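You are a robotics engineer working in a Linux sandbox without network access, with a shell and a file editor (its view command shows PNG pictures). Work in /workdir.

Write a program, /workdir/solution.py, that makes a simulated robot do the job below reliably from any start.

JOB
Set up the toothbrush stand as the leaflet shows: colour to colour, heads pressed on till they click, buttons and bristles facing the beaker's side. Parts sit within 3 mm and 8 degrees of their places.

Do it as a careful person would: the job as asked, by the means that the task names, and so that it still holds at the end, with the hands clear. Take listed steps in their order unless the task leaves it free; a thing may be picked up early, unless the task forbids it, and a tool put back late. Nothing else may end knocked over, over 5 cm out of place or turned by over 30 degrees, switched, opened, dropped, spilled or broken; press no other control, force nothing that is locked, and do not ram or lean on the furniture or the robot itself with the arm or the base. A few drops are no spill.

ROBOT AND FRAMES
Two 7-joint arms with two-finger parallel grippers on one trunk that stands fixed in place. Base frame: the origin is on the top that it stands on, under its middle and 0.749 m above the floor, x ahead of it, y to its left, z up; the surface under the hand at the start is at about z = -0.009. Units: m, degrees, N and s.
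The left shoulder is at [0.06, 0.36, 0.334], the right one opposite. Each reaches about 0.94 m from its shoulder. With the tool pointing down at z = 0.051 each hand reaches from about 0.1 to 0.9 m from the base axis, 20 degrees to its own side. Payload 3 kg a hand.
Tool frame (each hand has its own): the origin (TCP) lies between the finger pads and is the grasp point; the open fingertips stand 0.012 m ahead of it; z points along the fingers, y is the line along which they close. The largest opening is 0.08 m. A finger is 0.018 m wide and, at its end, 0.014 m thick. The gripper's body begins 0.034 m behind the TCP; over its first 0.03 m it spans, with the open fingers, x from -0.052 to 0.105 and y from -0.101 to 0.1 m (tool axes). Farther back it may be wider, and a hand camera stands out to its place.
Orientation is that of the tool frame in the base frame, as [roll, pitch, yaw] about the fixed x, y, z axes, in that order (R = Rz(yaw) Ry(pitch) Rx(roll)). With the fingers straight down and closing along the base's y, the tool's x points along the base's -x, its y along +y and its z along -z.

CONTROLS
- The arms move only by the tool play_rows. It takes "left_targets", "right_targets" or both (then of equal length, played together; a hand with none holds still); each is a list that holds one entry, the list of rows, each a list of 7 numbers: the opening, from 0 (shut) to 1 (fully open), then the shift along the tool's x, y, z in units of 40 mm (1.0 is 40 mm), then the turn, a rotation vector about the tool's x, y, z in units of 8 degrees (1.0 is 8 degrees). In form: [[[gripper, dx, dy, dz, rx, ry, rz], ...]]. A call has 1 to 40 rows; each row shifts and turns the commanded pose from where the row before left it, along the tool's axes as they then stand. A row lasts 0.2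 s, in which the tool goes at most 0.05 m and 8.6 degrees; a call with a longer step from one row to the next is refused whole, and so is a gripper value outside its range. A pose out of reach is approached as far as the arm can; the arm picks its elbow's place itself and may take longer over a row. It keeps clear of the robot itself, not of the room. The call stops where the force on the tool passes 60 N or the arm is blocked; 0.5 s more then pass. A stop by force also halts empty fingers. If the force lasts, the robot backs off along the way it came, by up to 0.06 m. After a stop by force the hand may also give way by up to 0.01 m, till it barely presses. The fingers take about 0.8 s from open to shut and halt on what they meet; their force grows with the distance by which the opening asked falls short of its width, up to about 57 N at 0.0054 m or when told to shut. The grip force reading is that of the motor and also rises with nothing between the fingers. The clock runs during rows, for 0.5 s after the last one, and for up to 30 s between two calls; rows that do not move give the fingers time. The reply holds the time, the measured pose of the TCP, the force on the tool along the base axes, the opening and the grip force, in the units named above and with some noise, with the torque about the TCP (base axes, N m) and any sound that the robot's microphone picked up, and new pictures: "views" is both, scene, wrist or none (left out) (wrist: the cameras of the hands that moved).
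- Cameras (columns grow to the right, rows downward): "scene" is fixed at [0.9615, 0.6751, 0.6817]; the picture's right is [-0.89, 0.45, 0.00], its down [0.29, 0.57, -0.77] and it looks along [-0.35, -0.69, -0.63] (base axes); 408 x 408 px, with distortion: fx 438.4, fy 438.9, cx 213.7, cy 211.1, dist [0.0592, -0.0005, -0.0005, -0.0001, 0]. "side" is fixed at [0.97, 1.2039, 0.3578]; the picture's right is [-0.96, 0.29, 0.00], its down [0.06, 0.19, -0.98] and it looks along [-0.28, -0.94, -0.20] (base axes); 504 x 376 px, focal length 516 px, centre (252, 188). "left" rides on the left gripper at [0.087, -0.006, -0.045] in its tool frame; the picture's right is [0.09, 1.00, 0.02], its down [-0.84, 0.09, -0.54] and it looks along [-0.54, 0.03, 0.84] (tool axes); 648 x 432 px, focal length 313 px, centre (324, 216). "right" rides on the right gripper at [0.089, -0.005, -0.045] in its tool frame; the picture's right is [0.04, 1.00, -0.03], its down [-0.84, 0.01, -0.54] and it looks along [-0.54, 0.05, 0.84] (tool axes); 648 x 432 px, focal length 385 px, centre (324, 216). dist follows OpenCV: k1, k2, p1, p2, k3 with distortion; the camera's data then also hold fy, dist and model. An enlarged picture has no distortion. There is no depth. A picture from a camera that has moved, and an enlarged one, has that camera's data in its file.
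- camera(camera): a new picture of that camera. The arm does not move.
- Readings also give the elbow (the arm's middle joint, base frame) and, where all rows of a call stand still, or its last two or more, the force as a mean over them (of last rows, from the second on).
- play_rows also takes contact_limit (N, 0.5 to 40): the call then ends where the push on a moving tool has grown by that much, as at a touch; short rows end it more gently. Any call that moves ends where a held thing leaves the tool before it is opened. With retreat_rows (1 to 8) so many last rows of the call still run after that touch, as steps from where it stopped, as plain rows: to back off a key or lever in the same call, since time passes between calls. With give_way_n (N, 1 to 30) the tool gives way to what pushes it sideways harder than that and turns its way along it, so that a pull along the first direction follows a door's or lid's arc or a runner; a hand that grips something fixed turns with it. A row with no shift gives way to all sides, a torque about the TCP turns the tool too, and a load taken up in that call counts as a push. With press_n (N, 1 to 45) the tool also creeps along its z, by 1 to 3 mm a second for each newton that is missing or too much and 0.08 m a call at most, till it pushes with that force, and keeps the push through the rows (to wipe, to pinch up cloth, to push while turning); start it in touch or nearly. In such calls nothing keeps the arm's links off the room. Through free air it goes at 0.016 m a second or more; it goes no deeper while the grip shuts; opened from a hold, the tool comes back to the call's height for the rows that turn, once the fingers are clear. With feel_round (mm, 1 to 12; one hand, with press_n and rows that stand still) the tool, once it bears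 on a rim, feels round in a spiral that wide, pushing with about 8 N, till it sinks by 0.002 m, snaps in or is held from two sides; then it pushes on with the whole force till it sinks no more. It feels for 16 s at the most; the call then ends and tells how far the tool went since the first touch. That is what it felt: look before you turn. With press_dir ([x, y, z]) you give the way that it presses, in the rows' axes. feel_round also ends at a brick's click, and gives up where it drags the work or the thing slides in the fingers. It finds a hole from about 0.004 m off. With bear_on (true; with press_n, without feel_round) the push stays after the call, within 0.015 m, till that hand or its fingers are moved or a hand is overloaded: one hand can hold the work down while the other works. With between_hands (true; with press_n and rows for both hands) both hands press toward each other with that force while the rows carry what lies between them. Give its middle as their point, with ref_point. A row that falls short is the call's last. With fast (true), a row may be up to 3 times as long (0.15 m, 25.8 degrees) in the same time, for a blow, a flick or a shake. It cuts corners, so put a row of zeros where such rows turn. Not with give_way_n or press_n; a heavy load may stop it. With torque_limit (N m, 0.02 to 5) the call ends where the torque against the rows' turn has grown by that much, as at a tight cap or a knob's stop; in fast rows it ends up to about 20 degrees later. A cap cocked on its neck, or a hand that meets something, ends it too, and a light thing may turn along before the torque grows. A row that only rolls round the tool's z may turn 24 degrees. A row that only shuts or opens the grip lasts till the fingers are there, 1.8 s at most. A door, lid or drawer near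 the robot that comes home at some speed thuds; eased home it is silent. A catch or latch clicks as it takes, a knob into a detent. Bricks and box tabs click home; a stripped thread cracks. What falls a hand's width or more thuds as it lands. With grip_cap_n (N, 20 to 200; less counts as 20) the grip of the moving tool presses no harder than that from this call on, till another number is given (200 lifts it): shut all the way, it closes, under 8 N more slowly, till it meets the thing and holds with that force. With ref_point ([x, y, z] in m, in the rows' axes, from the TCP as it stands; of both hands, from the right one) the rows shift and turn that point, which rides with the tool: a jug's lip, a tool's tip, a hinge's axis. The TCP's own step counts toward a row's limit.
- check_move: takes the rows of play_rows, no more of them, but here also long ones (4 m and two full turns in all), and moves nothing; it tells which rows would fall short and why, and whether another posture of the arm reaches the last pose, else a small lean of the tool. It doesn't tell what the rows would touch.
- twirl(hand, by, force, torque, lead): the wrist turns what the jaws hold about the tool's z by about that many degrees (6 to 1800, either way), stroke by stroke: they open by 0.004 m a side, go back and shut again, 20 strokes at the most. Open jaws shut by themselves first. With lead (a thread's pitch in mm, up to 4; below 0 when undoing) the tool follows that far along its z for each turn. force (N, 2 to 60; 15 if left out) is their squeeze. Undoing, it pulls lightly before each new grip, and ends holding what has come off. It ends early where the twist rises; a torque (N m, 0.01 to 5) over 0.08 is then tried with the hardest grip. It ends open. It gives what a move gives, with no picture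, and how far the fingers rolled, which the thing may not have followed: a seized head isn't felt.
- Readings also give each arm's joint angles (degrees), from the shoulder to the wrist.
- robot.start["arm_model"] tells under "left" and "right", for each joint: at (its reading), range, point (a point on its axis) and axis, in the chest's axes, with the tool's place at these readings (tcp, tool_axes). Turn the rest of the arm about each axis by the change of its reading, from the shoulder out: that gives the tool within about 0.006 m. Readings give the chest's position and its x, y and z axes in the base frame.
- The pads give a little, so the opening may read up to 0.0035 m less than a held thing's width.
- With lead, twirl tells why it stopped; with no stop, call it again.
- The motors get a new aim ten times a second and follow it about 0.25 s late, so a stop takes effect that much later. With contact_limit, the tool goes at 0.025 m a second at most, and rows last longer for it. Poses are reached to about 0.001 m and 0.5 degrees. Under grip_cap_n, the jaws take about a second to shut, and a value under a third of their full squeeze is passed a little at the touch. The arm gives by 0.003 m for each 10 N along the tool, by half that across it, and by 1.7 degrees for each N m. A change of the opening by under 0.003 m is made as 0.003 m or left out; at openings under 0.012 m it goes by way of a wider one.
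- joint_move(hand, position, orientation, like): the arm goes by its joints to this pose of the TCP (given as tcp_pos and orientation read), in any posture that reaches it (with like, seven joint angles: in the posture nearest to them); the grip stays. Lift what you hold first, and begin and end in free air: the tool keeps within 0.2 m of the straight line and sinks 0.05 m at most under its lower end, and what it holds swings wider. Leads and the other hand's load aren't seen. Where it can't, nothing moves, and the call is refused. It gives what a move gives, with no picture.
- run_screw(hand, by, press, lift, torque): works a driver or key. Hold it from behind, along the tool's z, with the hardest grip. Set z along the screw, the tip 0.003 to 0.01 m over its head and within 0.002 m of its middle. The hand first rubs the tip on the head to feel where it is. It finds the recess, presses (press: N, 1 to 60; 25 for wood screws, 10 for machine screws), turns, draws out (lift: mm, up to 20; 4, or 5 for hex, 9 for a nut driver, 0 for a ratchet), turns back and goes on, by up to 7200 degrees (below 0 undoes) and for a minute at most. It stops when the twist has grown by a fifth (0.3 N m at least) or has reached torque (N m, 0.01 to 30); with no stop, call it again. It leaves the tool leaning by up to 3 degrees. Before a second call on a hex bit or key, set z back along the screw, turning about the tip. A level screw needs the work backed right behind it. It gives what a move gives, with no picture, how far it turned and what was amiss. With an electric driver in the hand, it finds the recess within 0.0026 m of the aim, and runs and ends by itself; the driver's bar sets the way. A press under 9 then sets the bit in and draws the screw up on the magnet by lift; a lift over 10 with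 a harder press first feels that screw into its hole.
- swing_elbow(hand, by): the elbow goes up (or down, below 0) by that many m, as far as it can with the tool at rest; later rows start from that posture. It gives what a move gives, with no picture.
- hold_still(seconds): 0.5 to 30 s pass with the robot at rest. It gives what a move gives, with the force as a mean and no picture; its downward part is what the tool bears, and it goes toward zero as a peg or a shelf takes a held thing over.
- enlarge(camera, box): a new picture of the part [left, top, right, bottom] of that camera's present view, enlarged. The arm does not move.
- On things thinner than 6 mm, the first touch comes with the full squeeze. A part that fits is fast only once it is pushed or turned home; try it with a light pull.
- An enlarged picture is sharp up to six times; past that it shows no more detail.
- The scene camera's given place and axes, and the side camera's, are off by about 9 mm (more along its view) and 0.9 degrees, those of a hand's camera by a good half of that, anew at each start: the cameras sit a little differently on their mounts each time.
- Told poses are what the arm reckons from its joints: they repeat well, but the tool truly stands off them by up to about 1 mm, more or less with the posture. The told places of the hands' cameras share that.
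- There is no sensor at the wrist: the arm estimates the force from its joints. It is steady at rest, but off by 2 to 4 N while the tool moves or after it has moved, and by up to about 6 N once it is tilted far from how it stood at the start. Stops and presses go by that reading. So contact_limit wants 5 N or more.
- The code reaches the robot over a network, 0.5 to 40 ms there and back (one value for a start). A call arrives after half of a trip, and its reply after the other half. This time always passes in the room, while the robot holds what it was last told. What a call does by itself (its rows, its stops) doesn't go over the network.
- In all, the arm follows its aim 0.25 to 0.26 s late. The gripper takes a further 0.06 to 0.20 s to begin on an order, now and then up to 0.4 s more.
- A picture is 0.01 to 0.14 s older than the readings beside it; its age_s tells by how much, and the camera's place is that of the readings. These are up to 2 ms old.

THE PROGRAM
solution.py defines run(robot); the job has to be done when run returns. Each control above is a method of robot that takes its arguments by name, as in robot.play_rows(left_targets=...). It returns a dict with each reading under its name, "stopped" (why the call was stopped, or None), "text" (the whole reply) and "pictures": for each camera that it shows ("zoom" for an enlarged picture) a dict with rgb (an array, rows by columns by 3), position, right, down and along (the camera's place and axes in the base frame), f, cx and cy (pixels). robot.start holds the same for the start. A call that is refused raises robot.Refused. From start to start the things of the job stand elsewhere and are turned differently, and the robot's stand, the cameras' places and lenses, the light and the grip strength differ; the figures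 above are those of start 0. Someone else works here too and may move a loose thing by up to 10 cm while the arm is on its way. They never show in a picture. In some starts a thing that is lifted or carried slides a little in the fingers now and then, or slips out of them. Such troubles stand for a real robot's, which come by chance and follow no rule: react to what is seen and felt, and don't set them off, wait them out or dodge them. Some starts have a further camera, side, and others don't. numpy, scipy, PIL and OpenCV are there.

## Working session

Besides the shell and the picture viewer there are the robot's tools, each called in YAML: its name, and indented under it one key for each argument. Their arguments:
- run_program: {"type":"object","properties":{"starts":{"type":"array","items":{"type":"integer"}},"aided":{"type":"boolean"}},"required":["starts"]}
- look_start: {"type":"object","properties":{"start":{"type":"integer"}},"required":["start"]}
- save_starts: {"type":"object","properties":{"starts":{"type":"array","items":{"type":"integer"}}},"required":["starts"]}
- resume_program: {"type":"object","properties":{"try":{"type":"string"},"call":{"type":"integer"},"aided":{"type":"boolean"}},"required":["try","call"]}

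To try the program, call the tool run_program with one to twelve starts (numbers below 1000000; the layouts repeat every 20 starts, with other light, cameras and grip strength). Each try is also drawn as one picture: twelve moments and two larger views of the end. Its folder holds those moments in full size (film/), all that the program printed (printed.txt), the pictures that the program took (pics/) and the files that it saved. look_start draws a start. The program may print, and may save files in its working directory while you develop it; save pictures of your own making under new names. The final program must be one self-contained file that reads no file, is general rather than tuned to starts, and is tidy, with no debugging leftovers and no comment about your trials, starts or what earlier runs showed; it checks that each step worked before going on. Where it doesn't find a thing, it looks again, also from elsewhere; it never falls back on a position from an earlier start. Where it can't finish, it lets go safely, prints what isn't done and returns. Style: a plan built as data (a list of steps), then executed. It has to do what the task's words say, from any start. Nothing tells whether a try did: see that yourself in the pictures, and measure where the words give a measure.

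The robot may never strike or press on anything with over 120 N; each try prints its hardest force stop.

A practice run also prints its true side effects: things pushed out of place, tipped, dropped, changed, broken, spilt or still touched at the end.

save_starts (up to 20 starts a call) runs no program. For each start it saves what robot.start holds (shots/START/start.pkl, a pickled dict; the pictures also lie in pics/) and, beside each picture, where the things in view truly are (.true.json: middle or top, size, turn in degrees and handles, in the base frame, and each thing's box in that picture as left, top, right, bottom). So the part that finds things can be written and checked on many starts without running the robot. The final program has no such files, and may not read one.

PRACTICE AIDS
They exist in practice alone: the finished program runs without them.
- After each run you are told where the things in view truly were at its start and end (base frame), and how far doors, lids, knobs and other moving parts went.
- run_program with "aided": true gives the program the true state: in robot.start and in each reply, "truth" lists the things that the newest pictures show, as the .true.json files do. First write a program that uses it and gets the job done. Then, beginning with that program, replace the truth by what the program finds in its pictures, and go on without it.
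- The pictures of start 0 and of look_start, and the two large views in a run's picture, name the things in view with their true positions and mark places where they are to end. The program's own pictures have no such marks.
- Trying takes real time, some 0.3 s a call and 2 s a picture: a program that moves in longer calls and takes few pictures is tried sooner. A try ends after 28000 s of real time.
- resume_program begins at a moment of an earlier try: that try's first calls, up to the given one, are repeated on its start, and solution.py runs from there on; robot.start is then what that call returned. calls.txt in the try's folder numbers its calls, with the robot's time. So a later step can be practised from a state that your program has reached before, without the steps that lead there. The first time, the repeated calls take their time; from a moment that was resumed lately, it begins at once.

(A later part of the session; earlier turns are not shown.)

```bash
cd /workdir && sed -n 310,345p src/60_job.py; cat src/50_plan.py
```

```text
        fits = {swing: self.scene.measure(part, pads @ turn(y=swing) @ inverse(pads) @ part.pose, [view], spread, 0.003, 6, pads)
                for swing in ((0, -4, 4, -8, 8, -13, 13) if shaken else (0,))}
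        pose, share = fits[max(fits, key=lambda swing: fits[swing][1] - abs(swing) / 400)]
        change = inverse(hand.pose) @ pose @ inverse(hand.held)
        note("in hand %.2f" % share, change[:3, 3] * 1e3, turn_of(change), "w %.1f" % (hand.width * 1e3))
        if share < 0.4:
            raise Setback(f"the {part} is not seen in the fingers")
        part.pose, hand.held = pose, inverse(hand.pose) @ pose
        return view

    def look_at_seat(self, hand, shaken=False):
        """Measures the held part and, in the same view, the stand or handle that is to take it; returns whether that is seen."""
        part, scene = hand.load, self.scene
        mouth = carry(scene.seat(part), circle(0.02 if part.kind in STATIONS else 0.05, -0.015))
        view = self.look_in_hand(hand, mouth, shaken=shaken)
        if part.kind in STATIONS:
            handle = self.parts["handle", part.colour]
            scene.cover([view], handle)
            pose, share = scene.fit(handle, handle.pose, [view], [0.001, 0.001, 0.0004, 0.1, 0.1, 0.1], 0.002, 4)
            note("  handle %.2f" % share, (pose[:3, 3] - handle.pose[:3, 3]) * 1e3)
            handle.pose = pose if share > 0.45 else handle.pose
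        else:
            view.hide(scene.things())
            pose, share = fit_stand(view, scene.stand, scene.scale, [0.001, 0.001, 1e-5, 1e-3, 1e-3, 0.2], 0.002, 0)
            note("  stand %.2f" % share, (pose[:3, 3] - scene.stand[:3, 3]) * 1e3)
            scene.stand = pose if share > 0.45 else scene.stand
        return share > 0.45

    def carry_to_seat(self, hand, height):
        """Brings the held part over its seat and looks at both; returns the turn about its axis with which it is to go in."""
        part = hand.load
        for first in (True, False, False):
            cost, goal = self.planner.goal(hand, part, inverse(hand.held), hand.release, self.planner.seats(part))
            if cost > BARRED + 15:
                break
            spin = inverse(self.scene.seat(part)) @ goal


# ---------------------------------------------------------------- grasps and routes

Grasp = namedtuple("Grasp", "cost hand part hold opening")

# The turns about its axis after which a part looks the same, and the force to hold it with.
SYMMETRY = {"handle": 360, "ring": 15, "head": 360, "beaker": 15, "tube": 180}
SQUEEZE = {"handle": 200, "ring": 200, "head": 200, "beaker": 22, "tube": 20}
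HOVER, TRIAL_SHIFT, RAKE_DEPTH = 0.06, 0.014, 0.004
BARRED = 100


def gaps(poses, points, boxes):
    """For each tool pose, how far the nearest point stays from the boxes; below zero if it is inside."""
    reach = np.abs(boxes).max() + 0.06
    points = points[np.all((points > poses[:, :3, 3].min(0) - reach) & (points < poses[:, :3, 3].max(0) + reach), 1)]
    middle, half = np.mean(boxes, 1)[..., None], np.diff(boxes, axis=1)[:, 0, :, None] / 2
    low, high = np.min(boxes, (0, 1)) - 0.04, np.max(boxes, (0, 1)) + 0.04
    found = []
    for pose in poses:
        local = (points - pose[:3, 3]) @ pose[:3, :3]
        local = local[np.all((local > low) & (local < high), 1)].T.copy()
        found.append((np.abs(local - middle) - half).max(1).min(initial=0.04))
    return np.array(found)


def crowding(gap, wanted, least):
    """The cost of a gap: nothing from the wanted width on, barred under the least."""
    return BARRED * (gap < least) + 4 * (np.maximum(wanted - gap, 0) / (wanted - least)) ** 2


def finger_corners(opening):
    return np.concatenate([corners_of(box) for box in hand_boxes(opening)[[0, 3]]])


class Planner:
    """Chooses grasps, places, viewpoints and routes that keep the arms clear of the scene."""

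    def __init__(self, scene, hands, reaches):
        self.scene, self.hands, self.reaches = scene, hands, reaches
        self.failed = []

    def arm_gaps(self, hand, poses):
        """How far the wrist and forearm stay from the table and the things on it."""
        wrist, forearm = hand.posture(poses)[:2]
        tree = cKDTree(np.r_[self.scene.things(hand.load), self.scene.ledges()][::3])
        return np.min([tree.query(wrist)[0] - 0.08, tree.query(wrist - 0.14 * forearm)[0] - 0.08,
                       wrist[:, 2] - self.scene.table - 0.08], 0)

    def arm_cost(self, hand, poses):
        strain = np.max([hand.strain(shift(z=z) @ poses) for z in (0, 0.08, 0.16)], 0)
        return BARRED * (strain > 1.1) + 1.5 * strain ** 2 + crowding(self.arm_gaps(hand, poses), 0.025, 0.0)

    def room_cost(self, poses, opening, things):
        """The cost of the hand's nearness to things, ledges and the ground."""
        boxes = hand_boxes(opening)
        corners = np.concatenate([corners_of(box) for box in boxes[6:]])
        corners = np.array([carry(pose, corners) for pose in poses])
        return (crowding(gaps(poses, things, boxes), 8 * MM, 1.2 * MM)
                + crowding(gaps(poses, self.scene.ledges(), boxes), 4 * MM, 0.8 * MM)
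                + crowding((corners[..., 2] - self.scene.ground(corners)).min(1), 9 * MM, 2 * MM))

    def sight_cost(self, hand, poses, points, things):
        """The cost of things that stand between the hand's camera and a point."""
        eyes = (poses @ hand.mount)[:, None, :3, 3]
        lines = eyes + np.linspace(0, 0.85, 30)[:, None] * (np.reshape(points, (-1, 1, 3)) - eyes)
        return 2 * ramp(cKDTree(things).query(lines, distance_upper_bound=0.02)[0].min(1), 0.016, 0.004)

    def approaches(self, part):
        """Ways to come at a part: (cost, height on it, turn about its axis, shift across the pads, lean from its axis)."""
        scale, kind = self.scene.scale, part.kind
        if part.lying():
            top = heading(part.pose[2, :2])
            heights = {"handle": range(45, 110, 12), "ring": (4.5,), "head": (10, 17, 24, 44), "beaker": (35, 50, 62),
                       "tube": range(35, 100, 12)}[kind]
            return [(abs(lean - 62) / 25 + abs(z - np.median(heights)) / 30, z * scale, top + flip, 0, lean * sign)
                    for z in heights for lean in (45, 55, 65, 75, 90, 115) for flip, sign in ((0, 1), (180, -1))]
        z = {"handle": SHAFT_TOP * scale - 29.5 * MM, "ring": 4.5 * scale, "head": NECK_TOP * scale - 7 * MM,
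             "beaker": 60 * scale, "tube": 124 * scale - 20 * MM}[kind]
        if self.scene.caught(part):
            inward = heading(self.scene.inward(self.scene.middle(part)) @ part.pose[:3, :3])
            return [(abs(a) / 20, z, inward + side + a, 0, 0) for side in (-90, 90) for a in range(-24, 25, 6)]
        leans = {"ring": (0, -12, 12, -24, 24, -35, 35), "beaker": (0, -12, 12), "tube": (0, -15, 15)}.get(kind, (0,))
        shifts = {"ring": (-5.5, -3, 3, 5.5), "head": (-4, 4)}.get(kind, ())
        slants = [(0, lean) for lean in leans] + [(x * MM, 0) for x in shifts]
        turns = np.arange(0.0, 360, 90 if kind == "tube" else 15)
        if SYMMETRY[kind] < 90 and self.scene.trays:
            tray = min(self.scene.trays, key=lambda tray: distance(tray[:3, 3], part.pose[:3, 3]))
            turns += heading((inverse(part.pose) @ tray)[:3, 0])
        # Fingers that meet an oval handle or the rim of a brush askew tend to twist it.
        askew = {"handle": np.abs(np.sin(np.radians(2 * turns))), "head": np.isin(np.abs(wrap(turns, 180)), (15, 30, 45))}
        return [(abs(lean) / 20 + abs(x) * 150 + 1.6 * twist, z, a, x, lean)
                for a, twist in zip(turns, askew.get(kind, 0 * turns)) for x, lean in slants]

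    def holds(self, part, without=()):
        """Ways to hold a part: their costs with the room that they need, the tool's poses in the part's frame, the openings."""
        skin, floor, found = part.shape.skin * self.scene.scale, self.scene.skin(part)[:, 2].min(), []
        for cost, z, a, x, lean in self.approaches(part):
            hold = shift(z=z) @ turn(z=a) @ shift(x) @ turn(y=lean) @ TOOL_DOWN
            local = carry(inverse(hold), skin)
            width = 2 * np.abs(local[(np.abs(local[:, 0]) < 11 * MM) & (local[:, 2] < 13 * MM), 1]).max()
            tips = carry(part.pose @ hold, finger_corners(width + 7 * MM))
            hold = shift(*max(floor + 1.5 * MM - tips[:, 2].min(), 0) * part.pose[2, :3]) @ hold
            held = self.thickness(part, inverse(hold)) > (0.75 * width if part.lying() else 0)
            cost += BARRED * (not held or gaps(hold[None], skin, hand_boxes(width)[6:])[0] < 2 * MM)
            found += [(cost, hold, width + 7 * MM), (cost + 1.5, hold, width + 3.5 * MM)]
        costs, holds, openings = (np.array(v) for v in zip(*found))
        things = self.scene.things(part, *without)
        pinched = things if self.scene.caught(part) else np.r_[things, self.scene.ledges()]
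        for opening in np.unique(openings.round(4)):
            alike = openings.round(4) == opening
            costs[alike] += self.room_cost(part.pose @ holds[alike], opening, things)
            between = np.array([[(-9 * MM, -opening / 2, 0), (9 * MM, opening / 2, FINGERTIP)]])
            costs[alike] += BARRED * (gaps(part.pose @ holds[alike], pinched, between) < 0)
        if self.scene.caught(part):
            levered = np.array([self.levering(part, pose)[-1] for pose in part.pose @ holds])
            for aside in (0 * UP, -TRIAL_SHIFT * self.scene.inward(self.scene.middle(part))):
                costs += crowding(gaps(shift(*aside) @ levered, things, hand_boxes(openings[0])), 10 * MM, 4 * MM)
        return costs, holds, openings

    def levering(self, ring, pose):
        """Tool poses that tilt slowly over the fingertip that is in the tray."""
        side = np.sign(self.scene.inward(self.scene.middle(ring)) @ pose[:3, 1])
        pivot = shift(0, 0.02 * side, FINGERTIP)
        return [pose @ pivot @ turn(x=angle * side) @ inverse(pivot) for angle in np.r_[0:3:0.5, 3:15:0.08]]

    def cornered(self, part):
        """Whether a part is a ring beside which a tray's rims leave no room for the fingers."""
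        return part.kind == "ring" and part.tilt() < 10 and self.holds(part, self.scene.known())[0].min() >= BARRED

    def rakes(self, ring, without=()):
        """As holds, for ways to set a corner of a fingertip in a ring's hole."""
        hole = shift(z=ring.shape.height * self.scene.scale - RAKE_DEPTH)
        holds = np.array([hole @ turn(z=a) @ TOOL_DOWN @ turn(24 * side, 35) @ shift(9 * MM, -54 * MM * side, -FINGERTIP)
                          for a in range(0, 360, 15) for side in (-1, 1)])
        costs = self.room_cost(ring.pose @ holds, FULL_OPENING, self.scene.things(ring, *without))
        return costs, holds, np.full(len(holds), FULL_OPENING)

    def open_ground(self, ring):
        """The pose near a ring in which it has most room, as a list of one."""
        tree = cKDTree(np.r_[self.scene.things(ring), self.scene.ledges()][:, :2])
        way = max(circle(0.025, 0, 24), key=lambda way: tree.query(ring.pose[:2, 3] + np.outer((0.3, 0.6, 1), way[:2]))[0].sum())
        return (shift(*way) @ ring.pose)[None]

    def thickness(self, part, held):
        """How thick a part is between the pads."""
        local = carry(held, part.shape.skin * self.scene.scale)
        between = local[(np.abs(local[:, 0]) < 8 * MM) & (np.abs(local[:, 2] - 3 * MM) < 7.5 * MM), 1]
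        return np.ptp(between) if len(between) else 0.0

    def seats(self, part):
        return np.array([self.scene.seat(part) @ turn(z=a) for a in range(0, 360, SYMMETRY[part.kind])])

    def spots(self, part, lying=False):
        """Poses in which a part could stand on the bare table, well away from everything, or lie with its top to an arm."""
        spots = self.scene.spots
        for points, room in ((self.scene.things(part), 0.11), (self.scene.ledges(), 0.04)):
            spots = spots[cKDTree(points[:, :2]).query(spots[:, :2])[0] > room]
        spots = spots[self.scene.ground(spots) == self.scene.table]
        if not lying:
            return np.reshape([shift(*spot) @ turn(z=a) for spot in spots for a in range(0, 360, 30)], (-1, 4, 4))
        rest = shift(*-self.scene.middle(part)[:2], -self.scene.skin(part)[:, 2].min()) @ part.pose
        return np.reshape([shift(*spot) @ turn(z=heading(hand.shoulder - spot) - heading(rest[:3, 2])) @ rest
                           for spot in spots for hand in self.hands if 0.42 < distance(spot[:2], hand.shoulder[:2]) < 0.75],
                          (-1, 4, 4))

    def goal(self, hand, part, hold, opening, goals):
        """The easiest of the goals for a part held in that way, with its cost."""
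        if not len(goals):
            return BARRED, None
        poses = goals @ hold
        way = 2 * distance(goals[:, :3, 3], part.pose[:3, 3])
        way += np.abs(hand.posture(poses)[3] - hand.posture(part.pose @ hold)[3]) / 400
        best = np.argsort(way + 1.5 * hand.strain(poses) ** 2)[:40]
        carrier = self.scene.parts.get(("handle", part.colour)), self.scene.parts.get(("ring", part.colour))
        things = self.scene.things(part, *[other for other in carrier if other and other.seated])
        cost = (way[best] + self.arm_cost(hand, poses[best]) + self.room_cost(poses[best], opening, things)
                + self.sight_cost(hand, shift(z=0.04) @ poses[best], goals[best, :3, 3] + 0.03 * UP, things))
        cost += BARRED * (carry(poses[0], finger_corners(opening))[:, 2].min() < self.scene.table - 0.5 * MM)
        return cost.min(), goals[best[np.argmin(cost)]]

    def grasp(self, part, goals, hands=None, without=(), raking=False):
        """The best way to take a part to one of the goals, or None."""
        def route(hold, goal):
            return [shift(z=z) @ pose @ hold for pose in (part.pose, goal) for z in (0.15, 0, 0.15)]

        costs, holds, openings = (self.rakes if raking else self.holds)(part, without)
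        things, poses = self.scene.things(part, *without), part.pose @ holds
        for failed in self.failed:
            costs += 1.5 * (turns_between(poses, failed) < 10) * (distance(poses[:, :3, 3], failed[:3, 3]) < 0.01)
        options = []
        for hand in hands or self.hands:
            own = (costs + self.arm_cost(hand, poses) + max(0.0, -3 * hand.side * part.pose[1, 3])
                   + self.sight_cost(hand, poses @ shift(z=-HOVER), self.scene.middle(part), things))
            if hands:
                own += turns_between(poses, hand.aim) > 10
            options += [Grasp(cost, hand, part, hold, opening) for cost, hold, opening in zip(own, holds, openings)]
        best = None
        for option in sorted(options, key=lambda option: option.cost):
            if option.cost >= (best.cost - 0.6 if best else BARRED):
                break
            cost, goal = self.goal(option.hand, part, option.hold, option.opening, goals)
            if option.cost + cost < (best.cost if best else BARRED) and self.reaches(option.hand, route(option.hold, goal)):
                best = option._replace(cost=option.cost + cost)
        return best

    def blockers(self, part, goals):
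        """The fewest loose parts that have to go before a part can be taken."""
        blockers = [other for other in self.scene.known(part) if not other.seated]
        blockers.sort(key=lambda other: distance(self.scene.skin(other)[:, :2], self.scene.middle(part)[:2]).min())
        del blockers[6:]
        if not self.grasp(part, goals, without=blockers):
            return []
        for other in blockers[::-1]:
            if self.grasp(part, goals, without=[one for one in blockers if one is not other]):
                blockers.remove(other)
        return blockers

    def boxes(self, hand):
        """Boxes round a hand and what it holds."""
        boxes = hand_boxes(max(hand.width, hand.opening))
        if not hand.load:
            return boxes
        skin = self.scene.skin(hand.load, hand.held)
        return np.r_[boxes, [[skin.min(0), skin.max(0)]]]

    def route(self, hand, target):
        """A way to the target that bends round the shoulder and rises just high enough to clear everything."""
        boxes = self.boxes(hand)
        corners = np.concatenate([corners_of(box) for box in boxes])
        points = np.r_[self.scene.things(hand.load), self.scene.ledges()]
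        radius = min(0.45, *[distance(pose[:2, 3], hand.shoulder[:2]) for pose in (hand.aim, target)])
        for level in min(hand.aim[2, 3], target[2, 3]) + np.arange(0, 0.4, 0.02):
            ends = [shift(z=max(level - pose[2, 3], 0)) @ pose for pose in (hand.aim, target)]
            across = np.array(hand.path(ends, 0.035)[len(hand.path(ends[:1], 0.035)) - 1:])
            outward = across[:, :2, 3] - hand.shoulder[:2]
            across[:, :2, 3] += unit(outward) * np.maximum(radius - distance(outward, 0), 0)[:, None]
            lowest = min(carry(pose, corners)[:, 2].min() for pose in across)
            if min(gaps(across, points, boxes).min(), lowest - self.scene.table) > 0.025 and self.arm_gaps(hand, across).min() > 0:
                break
        return [ends[0], *across, ends[1], target]
```

```bash
cd /workdir && cat src/00_head.py src/15_body.py; cat build.sh sm.sh lg.sh dev/final.py dev/mkres.py dev/x_twist.py
```

```text
"""Sets up the toothbrush stand: handles, marker rings, brush heads, beaker and toothpaste."""
import copy
import itertools
from collections import Counter, namedtuple
from contextlib import suppress

import cv2
import numpy as np
from scipy.optimize import least_squares
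from scipy.spatial import cKDTree
from scipy.spatial.transform import Rotation

MM = 0.001
UP = np.array([0.0, 0.0, 1.0])


class Setback(Exception):
    """A step did not go as planned."""


# ---------------------------------------------------------------- geometry

def unit(v):
    v = np.asarray(v, float)
    return v / np.maximum(np.linalg.norm(v, axis=-1, keepdims=True), 1e-12)


def wrap(angle, period=360.0):
    return (angle + period / 2) % period - period / 2


def heading(v):
    return np.degrees(np.arctan2(v[1], v[0]))


def angle_between(a, b):
    return np.degrees(np.arccos(np.clip(unit(a) @ unit(b), -1, 1)))


def frame(origin=(0, 0, 0), axes=np.eye(3)):
    pose = np.eye(4)
    pose[:3, :3], pose[:3, 3] = axes, origin
    return pose


def shift(x=0.0, y=0.0, z=0.0):
    return frame((x, y, z))


def turn(x=0.0, y=0.0, z=0.0):
    """The turn by a rotation vector in degrees."""
    return frame(axes=cv2.Rodrigues(np.radians([x, y, z], dtype=float))[0])


def turn_of(pose):
    return Rotation.from_matrix(pose[:3, :3]).as_rotvec(degrees=True)


def turns_between(poses, other):
    """By how many degrees each of some poses is turned against another."""
    return np.degrees(np.arccos(np.clip(((poses[..., :3, :3] * other[:3, :3]).sum((-2, -1)) - 1) / 2, -1, 1)))


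def upright(pose):
    return shift(*pose[:3, 3]) @ turn(z=heading(pose[:3, 0]))


def nudge(six):
    return shift(*six[:3]) @ turn(*six[3:6])


def carry(pose, points):
    return np.asarray(points) @ pose[:3, :3].T + pose[:3, 3]


def sized(factor):
    return np.diag([factor, factor, factor, 1.0])


def distance(a, b):
    return np.linalg.norm(np.subtract(a, b), axis=-1)


def ramp(x, low, high):
    return np.clip((x - low) / (high - low), 0, 1)


inverse = np.linalg.inv


def hand_boxes(opening):
    """The low and high corners of boxes round the hand, in the tool's frame. The first six are its fingers."""
    h = opening / 2 / MM
    finger = np.array([[(-9.2, h, -5), (9.2, h + 14.5, 12.5)], [(-10, h + 7, -13), (10, h + 20, -5)],
                       [(-10.5, h + 10, -37), (10.5, h + 26.5, -13)]])
    body = [[(-20, -101, -45), (20, 101, -35)], [(-30, -104, -150), (30, 104, -45)], [(-53, -18, -80), (-26, 18, -38)],
            [(75, -22, -78), (112, 22, -38)], [(25, -14, -102), (85, 14, -62)], [(-50, -50, -280), (50, 50, -100)]]
    return MM * np.concatenate([finger, np.sort(finger * (1, -1, 1), 1), body])


def corners_of(box):
    return grid(*np.transpose(box))
cd /workdir; cat src/*.py dev/harness.py $1 > solution.py; python3 -m pyflakes solution.py 2>/dev/null; python3 -c "import ast;ast.parse(open('solution.py').read())"
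# summary of runs: sh sm.sh 014
for d in runs/$1_start*; do echo "== $d"; grep -h "SETBACK\|TRUTH\|JUDGE\|END\|Error\|resync\|detour\|unwind\|aside\|stopped\|lost\|thud" $d/log.txt | sed 's/toothbrush //;s/marker //;s/brush //;s/  */ /g' | cut -c1-${3:-150} | awk -v n=${2:-14} 'NR<=n||/JUDGE|END/'; done
f () 
{ 
    awk -v a=$2 -v b=$3 '{n=substr($1,2)+0; if($1!~/^\[/)n=p; p=n} n>=a&&n<=b' runs/$1/log.txt | sed 's/  */ /g' | cut -c1-140
}
f "$@"
# builds the clean solution
import glob,re,ast
s=''.join(open(f).read() for f in sorted(glob.glob('/workdir/src/*.py')))
s=re.sub(r'^ *note\(.*\)\n','',s,flags=re.M); assert 'note(' not in s
ast.parse(s); open('/workdir/solution.py','w').write(s); print(len(s.split('\n')),max(map(len,s.split('\n'))))
# python3 dev/mkres.py run n extra.py
import sys,pickle,base64,os
run,n,extra=sys.argv[1],int(sys.argv[2]),sys.argv[3]
D=pickle.load(open(f'/workdir/runs/{run}/data.pkl','rb')); s=pickle.load(open('/workdir/shots/0/start.pkl','rb'))
d=dict(view=[v for v in D['views'] if v['n']==n][0],scene=D['scene'],hands=D['hands'],base={k:v for k,v in s.items() if k!='pictures'})
open('/tmp/extra.py','w').write('\n_DATA=%r\n'%base64.b64encode(pickle.dumps(d))+open('/workdir/dev/resume.py').read()+open(extra).read())
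os.system('sh /workdir/build.sh /tmp/extra.py')

def run(robot):
    r,j=_resumed(robot,0,0)
    tw=[10,-8,0,0]; _lift=Job.lift; _app=Planner.approaches
    def app(self,part):
        a=_app(self,part)
        return [(c,z+.0022*(part.kind=='head' and part.pose[2,3]<.05),t,x,l) for c,z,t,x,l in a]
    Planner.approaches=app
    def lift(self,hand):
        _lift(self,hand); hand.held=hand.held@turn(z=tw.pop(0) if tw else 0)
    Job.lift=lift
    note(j.execute([s for s in PLAN if s.kind=='head']))
    _judge([robot.camera(camera=cam)['truth'] for cam in('scene','left')])
```

```bash
cd /workdir && sed -n 268,310p src/60_job.py; cat dev/harness.py dev/resume.py; cat dev/x_rings.py
```

```text
    def lever(self, hand):
        """Eases the held ring off a tray's rim, stroke by stroke, while a fingertip keeps the tray down.

        The ring is free once that fingertip, set down farther out, lands on the rim: the tray has not come along.
        """
        ring, outward = hand.load, -TRIAL_SHIFT * self.scene.inward(self.scene.middle(hand.load))
        stroke = self.planner.levering(ring, hand.aim)
        for _ in range(10):
            hand.press(12, stroke)
            note("levered", hand.pose[:3, 3] * 1e3, hand.force, hand.reply[f"{hand.name}_wrist_torque"], hand.width)
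            levered = hand.pose
            hand.ease()
            over, beside = shift(z=0.012) @ levered, shift(*outward) @ shift(z=0.012) @ levered
            hand.edge(over, beside)
            free = all(hand.feel(shift(z=-depth) @ beside, 0.002) for depth in (0.009, 0.01))
            note("  trial", free, hand.pose[2, 3] - levered[2, 3], hand.width)
            if hand.width < 0.015:
                break
            if free:
                return
            hand.edge(beside, over, shift(z=0.001) @ levered)
            hand.set_jaws(hand.release)
            hand.edge(shift(z=0.002) @ levered, shift(z=0.003) @ stroke[0], stroke[0])
            hand.set_jaws(0)
            if hand.width < 0.015:
                break
        self.let_go(hand)
        ring.lose()
        raise Setback(f"the {ring} does not come off the tray's rim")

    def let_go(self, hand):
        hand.load.pose, hand.load = hand.pose @ hand.held, None
        hand.set_jaws(hand.release)
        hand.move(*[hand.aim @ shift(z=-z) for z in (0.003, 0.007, 0.012, 0.02, HOVER)], step=0.015)

    def look_in_hand(self, hand, *framed, shaken=False):
        """Measures how the part sits in the fingers, in which a shaken one may have swung; returns the view."""
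        part, pads = hand.load, hand.pose @ shift(z=0.005)
        part.pose = hand.pose @ hand.held
        view = hand.picture(np.concatenate([self.scene.skin(part), *framed]), 0.012)
        self.scene.cover([view], part)
        spread = [0.0015, 0.0005, 0.002, 1.5, 3, 3 if part.kind in ("handle", "tube") else 0.01]
        fits = {swing: self.scene.measure(part, pads @ turn(y=swing) @ inverse(pads) @ part.pose, [view], spread, 0.003, 6, pads)


import pickle, time, traceback
np.set_printoptions(precision=1,suppress=True,linewidth=170)
_LOG=open('log.txt','w'); _R=[]
def note(*a):
    print('[%d p%d]'%(_R[0].calls,_R[0].pics) if _R else '',*a,file=_LOG,flush=True)
    if a and str(a[0]) in('STEP','SETBACK','look','pick') or str(a[0]).startswith('in hand'): _compare(a[0])
_NAMES={'handle':'toothbrush handle','ring':'marker ring','head':'brush head','beaker':'rinsing beaker','tube':'travel toothpaste'}
_J=[]; _SAID={}
def _compare(tag):
    T=_R[0].truth; j=_J[0]
    if not T or not j.scene or tag in('STEP','pick'): return
    for t in T:
        ks=[p for p in j.scene.known() if _NAMES[p.kind]==t['name']]
        if t['name'] not in _NAMES.values(): continue
        d=min([distance(j.scene.middle(p),t['centre']) for p in ks]+[9])
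        key=tuple(np.round(t['centre'],2))
        if d>.004 and key not in _SAID: _SAID[key]=1; print('      TRUTH off by %d:'%(d*1e3),t['name'],t['centre'],t['yaw'],t['tilt'],file=_LOG,flush=True)
_LAST={}
def _moves(T):
    if not _J: return
    j=_J[0]; held=[_NAMES[h.load.kind] for h in j.hands if h.load]
    for h in j.hands:
        if h.load and T:
            p=h.pose@h.held; m=j.scene.middle(h.load,p)+p[:3,0]*1.5e-3*(h.load.kind=='head'); ts=[t for t in T if t['name'] in held]
            if ts:
                t=min(ts,key=lambda t:distance(t['centre'],m)); e=(t['centre']-m)@h.pose[:3,:3]*1e3; y=wrap(t['yaw']-heading(p[:3,1]),SYMMETRY[h.load.kind])*(SYMMETRY[h.load.kind]>90)
                if np.abs(e).max()>2.2 or abs(y)>4 or abs(t['tilt']-angle_between(p[:3,2],UP))>2: note('      TRUTH in hand',e,'yaw %.0f tilt %d'%(y,t['tilt']))
    for name in {t['name'] for t in T or []}:
        now=[t for t in T if t['name']==name]; old=_LAST.setdefault(name,[]); full=4 if name in list(_NAMES.values())[:3] else 1
        for t in now:
            if any(distance(o['centre'],t['centre'])<.0025 for o in old): continue
            gone=[o for o in old if all(distance(o['centre'],n['centre'])>=.0025 for n in now)]
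            if len(old)==full and gone:
                o=min(gone,key=lambda o:distance(o['centre'],t['centre'])); old.remove(o)
                if name not in held and not o.get('held'): note('      TRUTH moved',name,o['centre'],o['yaw'],'->',t['centre'],t['yaw'],t['tilt'])
            old.append(dict(t,held=name in held))
_MAXP=180
class _Abort(BaseException): pass
class _Robot:
    def __init__(s,r): s.r=r; s.start=r.start; s.Refused=r.Refused; s.calls=0; s.pics=0; s.truth=None; s.aided='truth' in r.start; s.views=[]
    def __getattr__(s,n):
        def f(**k):
            s.calls+=1
            if s.pics>_MAXP or s.calls>1500: raise _Abort()
            rep=getattr(s.r,n)(**k)
            if rep.get('pictures'): s.pics+=1; s.truth=rep.get('truth'); _moves(s.truth)
            if rep.get('stopped') and ('contact_limit' not in k or rep['stopped'][:14] not in _SAID or '60 N' in rep['stopped']): _SAID[rep['stopped'][:14]]=1; note('stopped',rep['stopped'])
            if rep.get('heard'): note('heard',rep['heard'])
            return rep
        return f
_init=Job.__init__
def _init2(self,robot): _init(self,robot); _J.append(self)
Job.__init__=_init2
_pic=Hand.picture
def _pic2(self,*a):
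    v=_pic(self,*a); j=_J[0]
    _R[0].views.append(dict(n=_R[0].pics,hand=self.name,told=v.told,cor=self.correction,bal=self.balance,f=v.f,centre=v.centre,fingers=v.fingers,pose=self.pose,width=self.width,held=self.held if self.load else None,load=(self.load.kind,self.load.colour) if self.load else None,truth=_R[0].truth,
        parts={k:(p.pose,p.seated,p.hue) for k,p in j.parts.items()},stand=j.scene.stand if j.scene else None,trays=list(j.scene.trays) if j.scene else None))
    return v
Hand.picture=_pic2
def _judge(end):
    T=max(end,key=len); j=_J[0]; S=j.scene; st=[t for t in T if t['name']=='toothbrush stand'][0]; bad=[]; worst=[0,0]
    F=shift(*st['centre'][:2],st['foot_top_z'][1])@turn(z=st['yaw']-90)
    for (k,c),p in j.parts.items():
        place=WELLS[k][:2] if k in WELLS else SOCKETS[S.order.index(c)]
        m=carry(F,S.scale*np.array([place[0]+1.5*(k=='head'),place[1],STATIONS.get(k,0)-DEPTHS.get(k,19.8)+p.shape.height/2]))
        ts=[t for t in T if t['name']==_NAMES[k]]
        if not ts: bad.append(k); continue
        t=ts[COLOURS.index(c)] if len(ts)==4 and k!='head' else min(ts,key=lambda t:distance(t['centre'],m))
        e=distance(t['centre'],m)*1e3; y=abs(wrap(t['yaw']-st['yaw'],SYMMETRY[k]))*(SYMMETRY[k]>90); worst=np.maximum(worst,[e,max(y,min(t['tilt'],180-t['tilt']))])
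        if e>3 or y>6 or (min(t['tilt'],180-t['tilt']) if k=='ring' else t['tilt'])>6: bad.append('%s %s y%d t%d'%(p,(t['centre']-m)*1e3,y,t['tilt']))
    note('JUDGE',worst,bad)
_run=run
def run(robot):
    try: _run(r)
    except _Abort: note('ABORT END')
    except Exception: note(traceback.format_exc()); raise
    finally:
        j=_J[0]; end=[]
        if r.aided:
            for cam in('scene','left','right'): end.append(robot.camera(camera=cam)['truth'])
        if end: _judge(end)
        import resource; note('END cpu %.0f rss %d'%(time.process_time()-t0,resource.getrusage(0).ru_maxrss/1e3),[str(p) for p in j.parts.values() if not p.seated])
        pickle.dump(dict(views=r.views,end=end,start=robot.start.get('truth'),hands=[dict(mount=h.mount,shoulder=h.shoulder,correction=h.correction,balance=h.balance,f=h.f) for h in j.hands],scene={k:v for k,v in vars(j.scene).items() if k!='parts'} if j.scene else None),open('data.pkl','wb'))

def _resumed(robot,runname,n):
    import os
    r=_Robot(robot); _R.append(r)
    D=pickle.loads(__import__('base64').b64decode(_DATA))
    base=dict(D['base']); base.update({k:v for k,v in robot.start.items() if k!='pictures'}); base['pictures']={}
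    r.start=base; j=Job(r); r.start.update({k:v for k,v in D['base'].items() if 'joint' in k})
    v=D['view']; S=Scene.__new__(Scene); vars(S).update(D['scene']); S.parts=j.parts
    for k,(p,s,h) in v['parts'].items(): S.parts[k].pose,S.parts[k].seated,S.parts[k].hue=p,s,h
    S.stand,S.trays=v['stand'],v['trays']; j.scene=S
    for h,d in zip(j.hands,D['hands']): h.mount,h.shoulder,h.correction,h.balance=d['mount'],d['shoulder'],d['correction'],d['balance']
    j.planner=Planner(S,j.hands,j.reaches); j.finished|=set(PLAN[:2])
    if all(p.seated for p in j.parts.values() if p.kind=='handle'): j.finished.add(Step('inspect','handle'))
    return r,j

def run(robot):
    r,j=_resumed(robot,0,0)
    try: j.execute([s for s in PLAN if s.kind=='ring'])
    except _Abort: pass
_MAXP=75
```

```bash
cd /workdir && cat src/35_scene.py
```

```text
# ---------------------------------------------------------------- the scene

class Part:
    """A loose part of the set. Its pose is None while its place is not known."""

    def __init__(self, kind, colour):
        self.kind, self.colour, self.shape = kind, colour, SHAPES[kind]
        self.pose, self.last, self.hue, self.seated = None, None, 44.0, False
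        self.paint = colour if colour in PAINTS else "warm"

    def __str__(self):
        return f"{self.kind} ({self.colour})" if self.colour else self.kind

    def looks(self, lying=False):
        looks = LYING_HEAD if lying and self.kind == "head" else LOOKS[self.kind]
        return [(self.paint if paint == "own" else paint, weight, points) for paint, weight, points in looks]

    def tilt(self):
        return angle_between(self.pose[:3, 2], UP)

    def lying(self):
        return self.tilt() > 45

    def lose(self):
        self.last, self.pose, self.seated = self.pose[:3, 3], None, False

    def swap(self, other):
        self.pose, self.hue, other.pose, other.hue = other.pose, other.hue, self.pose, self.hue


class Scene:
    """What is known of the table: the stand, the parts, and the trays and leaflet that are in the way."""

    def __init__(self, parts, stand, scale, stand_views):
        self.parts, self.stand, self.scale = parts, stand, scale
        self.table = stand[2, 3] - STAND_HEIGHT * scale
        self.trays, self.walls, self.edge = [], [], None
        self.leaflet = self.spots = np.zeros((0, 3))
        top = grid(np.linspace(-66, 66, 34), np.linspace(-118, 118, 60), [0])
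        holes = [(x, y, 16) for x, y in SOCKETS] + list(WELLS.values())
        self.top = scale * top[np.all([np.hypot(top[:, 0] - x, top[:, 1] - y) > r + 1 for x, y, r in holes], 0)]
        hues = [hue_at(stand_views, self.on_stand(oval(x, y, 17, 19)[0])) for x, y in SOCKETS]
        self.order = min(itertools.permutations(COLOURS),
                         key=lambda order: sum(wrap(hue - HUES[colour]) ** 2 for hue, colour in zip(hues, order)))

    def on_stand(self, points):
        return carry(self.stand @ sized(self.scale), points)

    def seat(self, part):
        """The pose in which a part is to end."""
        if part.kind in STATIONS:
            place = carry(self.parts["handle", part.colour].pose, UP * STATIONS[part.kind] * self.scale)
            return frame(place, self.stand[:3, :3])
        place = WELLS[part.kind] if part.kind in WELLS else SOCKETS[self.order.index(part.colour)]
        return self.stand @ shift(*self.scale * np.array([*place[:2], -DEPTHS[part.kind]]))

    def carries(self, part):
        return part.kind == "handle" and self.parts["ring", part.colour].seated

    def skin(self, part, pose=None):
        return carry(part.pose if pose is None else pose, part.shape.skin * self.scale)

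    def middle(self, part, pose=None):
        return carry(part.pose if pose is None else pose, UP * part.shape.height * self.scale / 2)

    def known(self, *left_out):
        return [part for part in self.parts.values() if part.pose is not None and part not in left_out]

    def things(self, *left_out):
        """Points on everything that a touch could upset."""
        return np.concatenate([self.leaflet] + [self.skin(part) for part in self.known(*left_out)])

    def ledges(self):
        """Points on the trays' rims and pegs and on the stand's top."""
        return np.concatenate([carry(self.stand, self.top)] + [carry(tray, TRAY_LEDGES) for tray in self.trays])

    def ground(self, points):
        """The height of the table, tray or stand under each point."""
        height = np.full(np.shape(points)[:-1], self.table)
        surfaces = [(tray, TRAY_HALF, self.table + TRAY_FLOOR) for tray in self.trays]
        for placed, half, level in surfaces + [(self.stand @ sized(self.scale), STAND_HALF, self.stand[2, 3])]:
            height[np.all(np.abs(carry(inverse(placed), points)[..., :2]) < half, -1)] = level
        return height

    def inward(self, place):
        """From a place on a tray's rim, the way into the tray; None elsewhere."""
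        for tray in self.trays:
            local, inner = carry(inverse(tray), place)[:2], np.subtract(TRAY_HALF, 12)
            way = np.clip(local, -inner, inner) - local
            if 2 < np.linalg.norm(way) < 18 and place[2] < self.table + 0.02:
                return unit(tray[:3, :2] @ way)
        return None

    def caught(self, part):
        """Whether a part is a ring that sits across a tray's rim, and may cling to it."""
        return part.kind == "ring" and not part.lying() and self.inward(self.middle(part)) is not None

    def overview(self, views):
        self.cover(views)
        return Chart(views, (-0.1, -0.8), (1.0, 0.8), 0.005)

    def follow_stand(self, views):
        """Finds the stand anew if it has been moved, and takes its parts along; returns whether it is seen."""
        def fitted(pose, slack):
            def to_camera(x, view):
                k = 3 + 2 * views.index(view)
                return shift(*x[k:k + 2]) @ inverse(view.pose) @ pose @ shift(*x[:2]) @ turn(z=x[2]) @ sized(self.scale)

            spread = [slack, slack, 500 * slack] + [0.6 * MM] * (2 * len(views))
            x, share, _ = align_widely(views, STAND, to_camera, spread, slack, 4, 0.7)
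            return pose @ shift(*x[:2]) @ turn(z=x[2]), share

        self.cover(views)
        pose, share = fitted(self.stand, 0.003)
        if share < 0.55:
            self.cover(views, *self.known())
            found = find_stand(views, self.stand[2, 3])
            if not found:
                return False
            pose = fitted(shift(z=self.stand[2, 3] - found[0][2, 3]) @ upright(found[0]), 0.005)[0]
        note("follow stand %.2f" % share, (pose[:3, 3] - self.stand[:3, 3]) * 1e3, turn_of(inverse(self.stand) @ pose))
        if distance(carry(pose, self.top), carry(self.stand, self.top)).max() > 2.5 * MM:
            for part in self.known():
                part.pose = pose @ inverse(self.stand) @ part.pose if part.seated else part.pose
            self.stand = pose
        return True

    def find_leaflet(self, views):
        self.leaflet, self.walls = np.zeros((0, 3)), []
        across = np.linspace(-190, 190, 7)
        looks = [("pale", 1.0, np.r_[grid([-10], across, [0]), grid([-60, -120], [-190, 190], [0])]),
                 ("pale", -1.0, np.r_[grid([20], across, [0]), grid([-20, -60], [-235, 235], [0])])]
        placings = [shift(z=self.table + 0.004) @ turn(z=a) @ turn(y=LEAFLET_SLOPE) for a in range(-88, 90, 4)]
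        score, pose = self.overview(views).find(looks, MM, placings, 1, 0.1)[0]

        def board(x):
            foot = shift(x[0], x[1]) @ frame(pose[:3, 3]) @ turn(z=x[2])
            return foot @ frame(axes=pose[:3, :3]) @ turn(y=x[3]) @ sized(MM * (1 + x[4]))

        if score > 0.3:
            x = align_widely(views, LEAFLET, lambda x, view: inverse(view.pose) @ board(x),
                             [0.01, 0.01, 3, 3, 0.04], 0.01, 2, 0.7)[0]
            self.leaflet = carry(board(x), grid(np.linspace(-300, 0, 21), np.linspace(-210, 210, 29), [2]))
            self.walls = [self.leaflet]

    def find_trays(self, views):
        """Finds the trays in the views; those out of sight stay as they were last seen."""
        looks = [("table", 1.0, border(148, 120)), ("table", -1.0, border(102, 80)), ("pale", -0.5, border(60, 40))]
        placings = [shift(z=self.table + TRAY_RIM) @ turn(z=heading(self.stand[:3, 0]) + a) for a in range(-88, 90, 4)]
        taken, found = np.r_[self.leaflet, self.stand[None, :3, 3]][:, :2], []
        guesses = self.overview(views).find(looks, MM, placings, 4, 0.18)
        masks = [view.painted("table") for view in views]
        for _, pose in guesses:
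            def tray(x, pose=pose):
                return pose @ shift(x[0], x[1]) @ turn(z=x[2]) @ np.diag([MM * (1 + x[3]), MM * (1 + x[4]), MM, 1])

            rim = carry(pose, border(*TRAY_HALF) * MM)
            in_view = np.mean([view.shows(view.project(rim)) for view in views]) > (0.75 if self.trays else 0.3)
            if in_view and len(found) < 2 and distance(taken, pose[:2, 3]).min() > 0.1:
                x, share, _ = align_widely(masks, TRAY, lambda x, view: inverse(view.pose) @ tray(x),
                                           [0.01, 0.01, 4, 0.06, 0.06], 0.012, 4)
                note("tray", "%.2f" % share, tray(x)[:3, 3] * 1e3)
                found += [tray(x)] * int(share > 0.52)
        kept = [old for old in self.trays if all(distance(old[:3, 3], new[:3, 3]) > 0.18 for new in found)]
        self.trays = (found + kept)[:2]

    def find_table(self, views):
        """Finds the table's outline and the bare places on it."""
        chart = self.overview(views)
        bare = cv2.erode(np.uint8(chart.layer("table", self.table) > 0.35), np.ones((5, 5)))
        labels = cv2.connectedComponents(bare)[1]
        bare = np.uint8(np.bincount(labels.ravel(), bare.ravel())[labels] * chart.cell ** 2 > 0.03)
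        inside = [np.argwhere(bare) * chart.cell + chart.low, self.ledges()[:, :2]]
        self.edge = cv2.convexHull(np.float32(np.concatenate(inside)))
        spots = np.argwhere(cv2.erode(bare, np.ones((13, 13)))[::6, ::6]) * 6 * chart.cell + chart.low
        self.spots = np.c_[spots, np.full(len(spots), self.table)]

    def fit(self, part, pose, views, spread, reach, tries=0, pivot=None):
        """The part's pose near the given one, and the share of its outline that the views confirm."""
        pivot = frame(self.middle(part, pose), pose[:3, :3]) if pivot is None else pivot
        local = inverse(pivot) @ pose
        slack = [0.6 * MM] * (2 * len(views) if len(views) > 1 else 0)

        def to_camera(x, view):
            k = 6 + 2 * views.index(view)
            return shift(*x[k:k + 2]) @ inverse(view.pose) @ pivot @ nudge(x) @ local @ sized(self.scale)

        x, share, _ = align_widely(views, part.shape, to_camera, [*spread, *slack], reach, tries, 0.8)
        return pivot @ nudge(x) @ local, share

    def settle(self, part, view):
        """Takes a part that seems nearly upright in a view to stand flat, and to rest on the ground if it is near to it."""
        middle, flat = self.middle(part), upright(part.pose)
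        if part.tilt() < (6 if part.kind == "ring" else 2.5) or self.caught(part):
            part.pose = shift(*middle - self.middle(part, flat)) @ flat
        sight, rise = middle - view.pose[:3, 3], self.ground(middle) - self.skin(part)[:, 2].min()
        if -3.5 * MM < rise < 8 * MM if part.lying() else -3.5 * MM < rise < 2.5 * MM and part.tilt() < 1 and not self.caught(part):
            part.pose = shift(*sight * rise / min(sight[2], -0.03)) @ part.pose

    def cover(self, views, *left_out):
        points = np.concatenate([self.things(*left_out), carry(self.stand, self.top)])
        for view in views:
            view.hide(points, self.walls)

    def likeness(self, part, pose, views):
        """How well the paints agree with the part being in that pose."""
        total = 0.0
        for paint, weight, points in part.looks(pose[2, 2] < 0.7):
            points = carry(pose @ sized(self.scale), points)
            found = np.concatenate([sample(view.paint(paint), view.project(points))
                                    [view.sees(carry(inverse(view.pose), points))] for view in views])
            total += weight * found.sum() / (len(found) + 0.5)
        if part.kind == "ring":
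            total *= ramp(np.mean([self.near_wall(part, pose, view) for view in views]), 0.1, 0.5)
        return total

    def near_wall(self, ring, pose, view):
        """How much of a ring's colour is on its near side, where a handle without it shows its white collar."""
        facing = pose @ turn(z=heading(carry(inverse(pose), view.pose[:3, 3])))
        points = carry(facing @ sized(self.scale), grid([7.2], [-2, 0, 2], [5.5, 7.5]))
        return sample(view.paint(ring.paint), view.project(points)).mean()

    def panel_turn(self, pose, views):
        """The turn about a handle's axis that best explains where its white panel is seen, and how much that gains."""
        angles = np.arange(0, 360, 5)
        heights = np.array([10, 18, 104, 110, 31, 38, 45, 52, 59, 66, 72, 93])[:, None]
        points, normals = printed(SHAPES["handle"].lofts[0], heights, angles)
        points, normals = carry(pose @ sized(self.scale), points), normals @ pose[:3, :3].T
        white = np.zeros(len(angles))
        for view in views:
            seen = view.sees(carry(inverse(view.pose), points).reshape(-1, 3)).reshape(points.shape[:2])
            weight = seen * ramp((unit(view.pose[:3, 3] - points) * normals).sum(-1), 0.12, 0.6)
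            strength = sample(view.paint("strength"), view.project(points))
            if weight.sum() > 3:
                body = np.percentile(strength[weight > 0], 85)
                white += (weight * (ramp(strength, 0.65 * body + 1e-3, 0.4 * body) - 0.4))[4:].mean(0)
        matches = (np.abs(wrap(angles - angles[:, None])) < 35) @ white / 13
        return wrap(angles[np.argmax(matches)]), matches.max() - matches[0]

    def measure(self, part, pose, views, spread, reach, tries, pivot=None):
        """As fit, but a handle is also turned to where its panel is seen."""
        pose, share = self.fit(part, pose, views, spread, reach, tries, pivot)
        if part.kind == "handle":
            angle, gain = self.panel_turn(pose, views)
            note("   panel", angle, "%.2f" % gain)
            if gain > (0.12 if len(views) == 1 else 0.04):
                return self.fit(part, pose @ turn(z=angle), views, [*spread[:5], 5], reach, tries, pivot)
        return pose, share

    def shown(self, part, pose, views, least=0.4):
        """Those of the views that show enough of a part, the sharpest first."""
        views = [view for view in views if view.sees(carry(inverse(view.pose), self.skin(part, pose))).mean() > least]
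        return sorted(views, key=lambda view: distance(view.pose[:3, 3], pose[:3, 3]) / view.f)

    def examine(self, part, pose, views):
        """Refines a guess of a part's pose; returns how convincing it is, and the pose."""
        lean = 5 if pose[2, 2] < 0.998 or part.kind in ("ring", "beaker") else 1
        spread = [0.003, 0.003, 0.002, lean, lean, 12]
        pose, share = self.measure(part, pose, views, spread, 0.003, 8 if len(views) == 1 else 2)
        return share * min(1.0, self.likeness(part, pose, views) / 0.45), pose

    def placings(self, part, lying):
        """The ways in which a part may rest on the table, a tray or the stand."""
        turns = {"head": range(0, 360, 30), "tube": range(0, 180, 15)}.get(part.kind, [0])
        level = self.table + TRAY_FLOOR * 0.7
        if not lying:
            return [shift(z=level) @ turn(z=a) for a in turns]
        levels, rolls = [level, self.stand[2, 3]], [180] if part.kind == "head" else turns[::3]
        side = [shift(z=z + LYING[part.kind] * self.scale) @ turn(z=a) @ turn(y=-90) @ turn(z=roll)
                for z in levels for a in range(0, 360, 10) for roll in rolls]
        return side + [shift(z=levels[1]) @ turn(z=a) for a in turns]

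    def search(self, views, centre, closer, thorough):
        """Checks the loose parts round a place, then looks there for the missing ones; if thorough, also for fallen ones.

        closer(points, margin) gives an enlarged view of some points.
        """
        for part in self.known():
            self.cover(views, part)
            showing = self.shown(part, part.pose, views, 0.6)
            if not part.seated and len(showing) > 1 and self.examine(part, part.pose, showing[:4])[0] < 0.55:
                note("lost", part)
                part.lose()
        sought = [part for part in self.parts.values() if part.pose is None]
        bands = self.on_stand(np.concatenate([oval(x, y, 17, 19)[0] for x, y in SOCKETS]))
        for lying, kind in itertools.product((False, True)[:1 + thorough], ("handle", "tube", "beaker", "head", "ring")):
            missing = [part for part in sought if part.kind == kind and part.pose is None]
            if missing:
                for view in views:
                    view.hide(np.concatenate([self.things(), bands]), self.walls)
                chart = Chart(views, centre[:2] - 0.28, centre[:2] + 0.28, 0.002)
                refuted = []
                for part in missing:
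                    self.find(part, chart, lying, closer, refuted if kind == "head" else [])
        for part in sought:
            if part.kind == "handle" and part.pose is not None:
                self.cover(views, part)
                angle, gain = self.panel_turn(part.pose, self.shown(part, part.pose, views, 0.2))
                part.pose = part.pose @ turn(z=angle * (gain > 0.1))
        for kind in ("handle", "ring"):
            orange, yellow = self.parts[kind, "orange"], self.parts[kind, "yellow"]
            if orange.hue > yellow.hue and not (orange.seated or yellow.seated):
                orange.swap(yellow)

    def vacant(self, part, pose):
        """Whether a part could be there: over the table, and in no other thing."""
        middle, skin = self.middle(part, pose), cKDTree(self.skin(part, pose))
        if any(np.median(skin.query(self.skin(other))[0]) < 4 * MM for other in self.known() if other.kind == part.kind):
            return False
        return (cv2.pointPolygonTest(self.edge, middle[:2].tolist(), True) > -0.03
                and middle[2] > self.ground(middle) - 0.012 and np.all(distance(self.things(), middle) > 0.0035))

    def in_seat(self, part, views):
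        """A guess (score, pose) that a part which was last seen near its seat is in it, if that looks likely."""
        if part.last is None or part.kind in STATIONS and not self.parts["handle", part.colour].seated:
            return []
        seat = self.seat(part) @ shift(z=14 * self.scale * (part.kind == "head"))
        poses = [seat @ turn(z=a) for a in range(0, 360, 20)]
        score, pose = max(((self.likeness(part, pose, views), pose) for pose in poses), key=lambda guess: guess[0])
        return [(score, pose)] if score > 0.25 and distance(part.last, seat[:3, 3]) < 0.1 else []

    def find(self, part, chart, lying, closer, refuted):
        self.cover(chart.views)
        centred = shift(z=-part.shape.height * self.scale / 2)
        placings = [shift(*(p @ centred)[:2, 3]) @ p for p in self.placings(part, lying)]
        guesses = [(score, guess) for score, guess in chart.find(part.looks(lying), self.scale, placings, 9, 0.014)
                   if score > 0.25 and self.vacant(part, guess)]
        for score, guess in self.in_seat(part, chart.views) + guesses[:5]:
            views = self.shown(part, guess, chart.views)[:4]
            if len(views) < 2 or score in refuted:
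                continue
            quality, pose = self.examine(part, guess, views)
            note(" ", part, "%.2f" % score, "%.2f" % quality, pose[:3, 3] * 1e3, pose[2, 2].round(2))
            needed = 0.7
            if quality > 0.35 and (quality < 0.75 or lying or part.kind in STATIONS):
                close = closer(self.skin(part, pose), 0.015)
                self.cover([close])
                if self.shown(part, pose, [close]):
                    views, needed = [close], 0.6
                    quality, pose = self.examine(part, pose, views)
                    note("     closer %.2f" % quality, pose[:3, 3] * 1e3, pose[2, 2].round(2))
            if quality > needed and self.vacant(part, pose):
                part.pose = pose
                self.settle(part, views[0])
                part.hue = hue_at(chart.views, carry(pose @ sized(self.scale), part.looks()[0][2]))
                return
            refuted.append(score)
```

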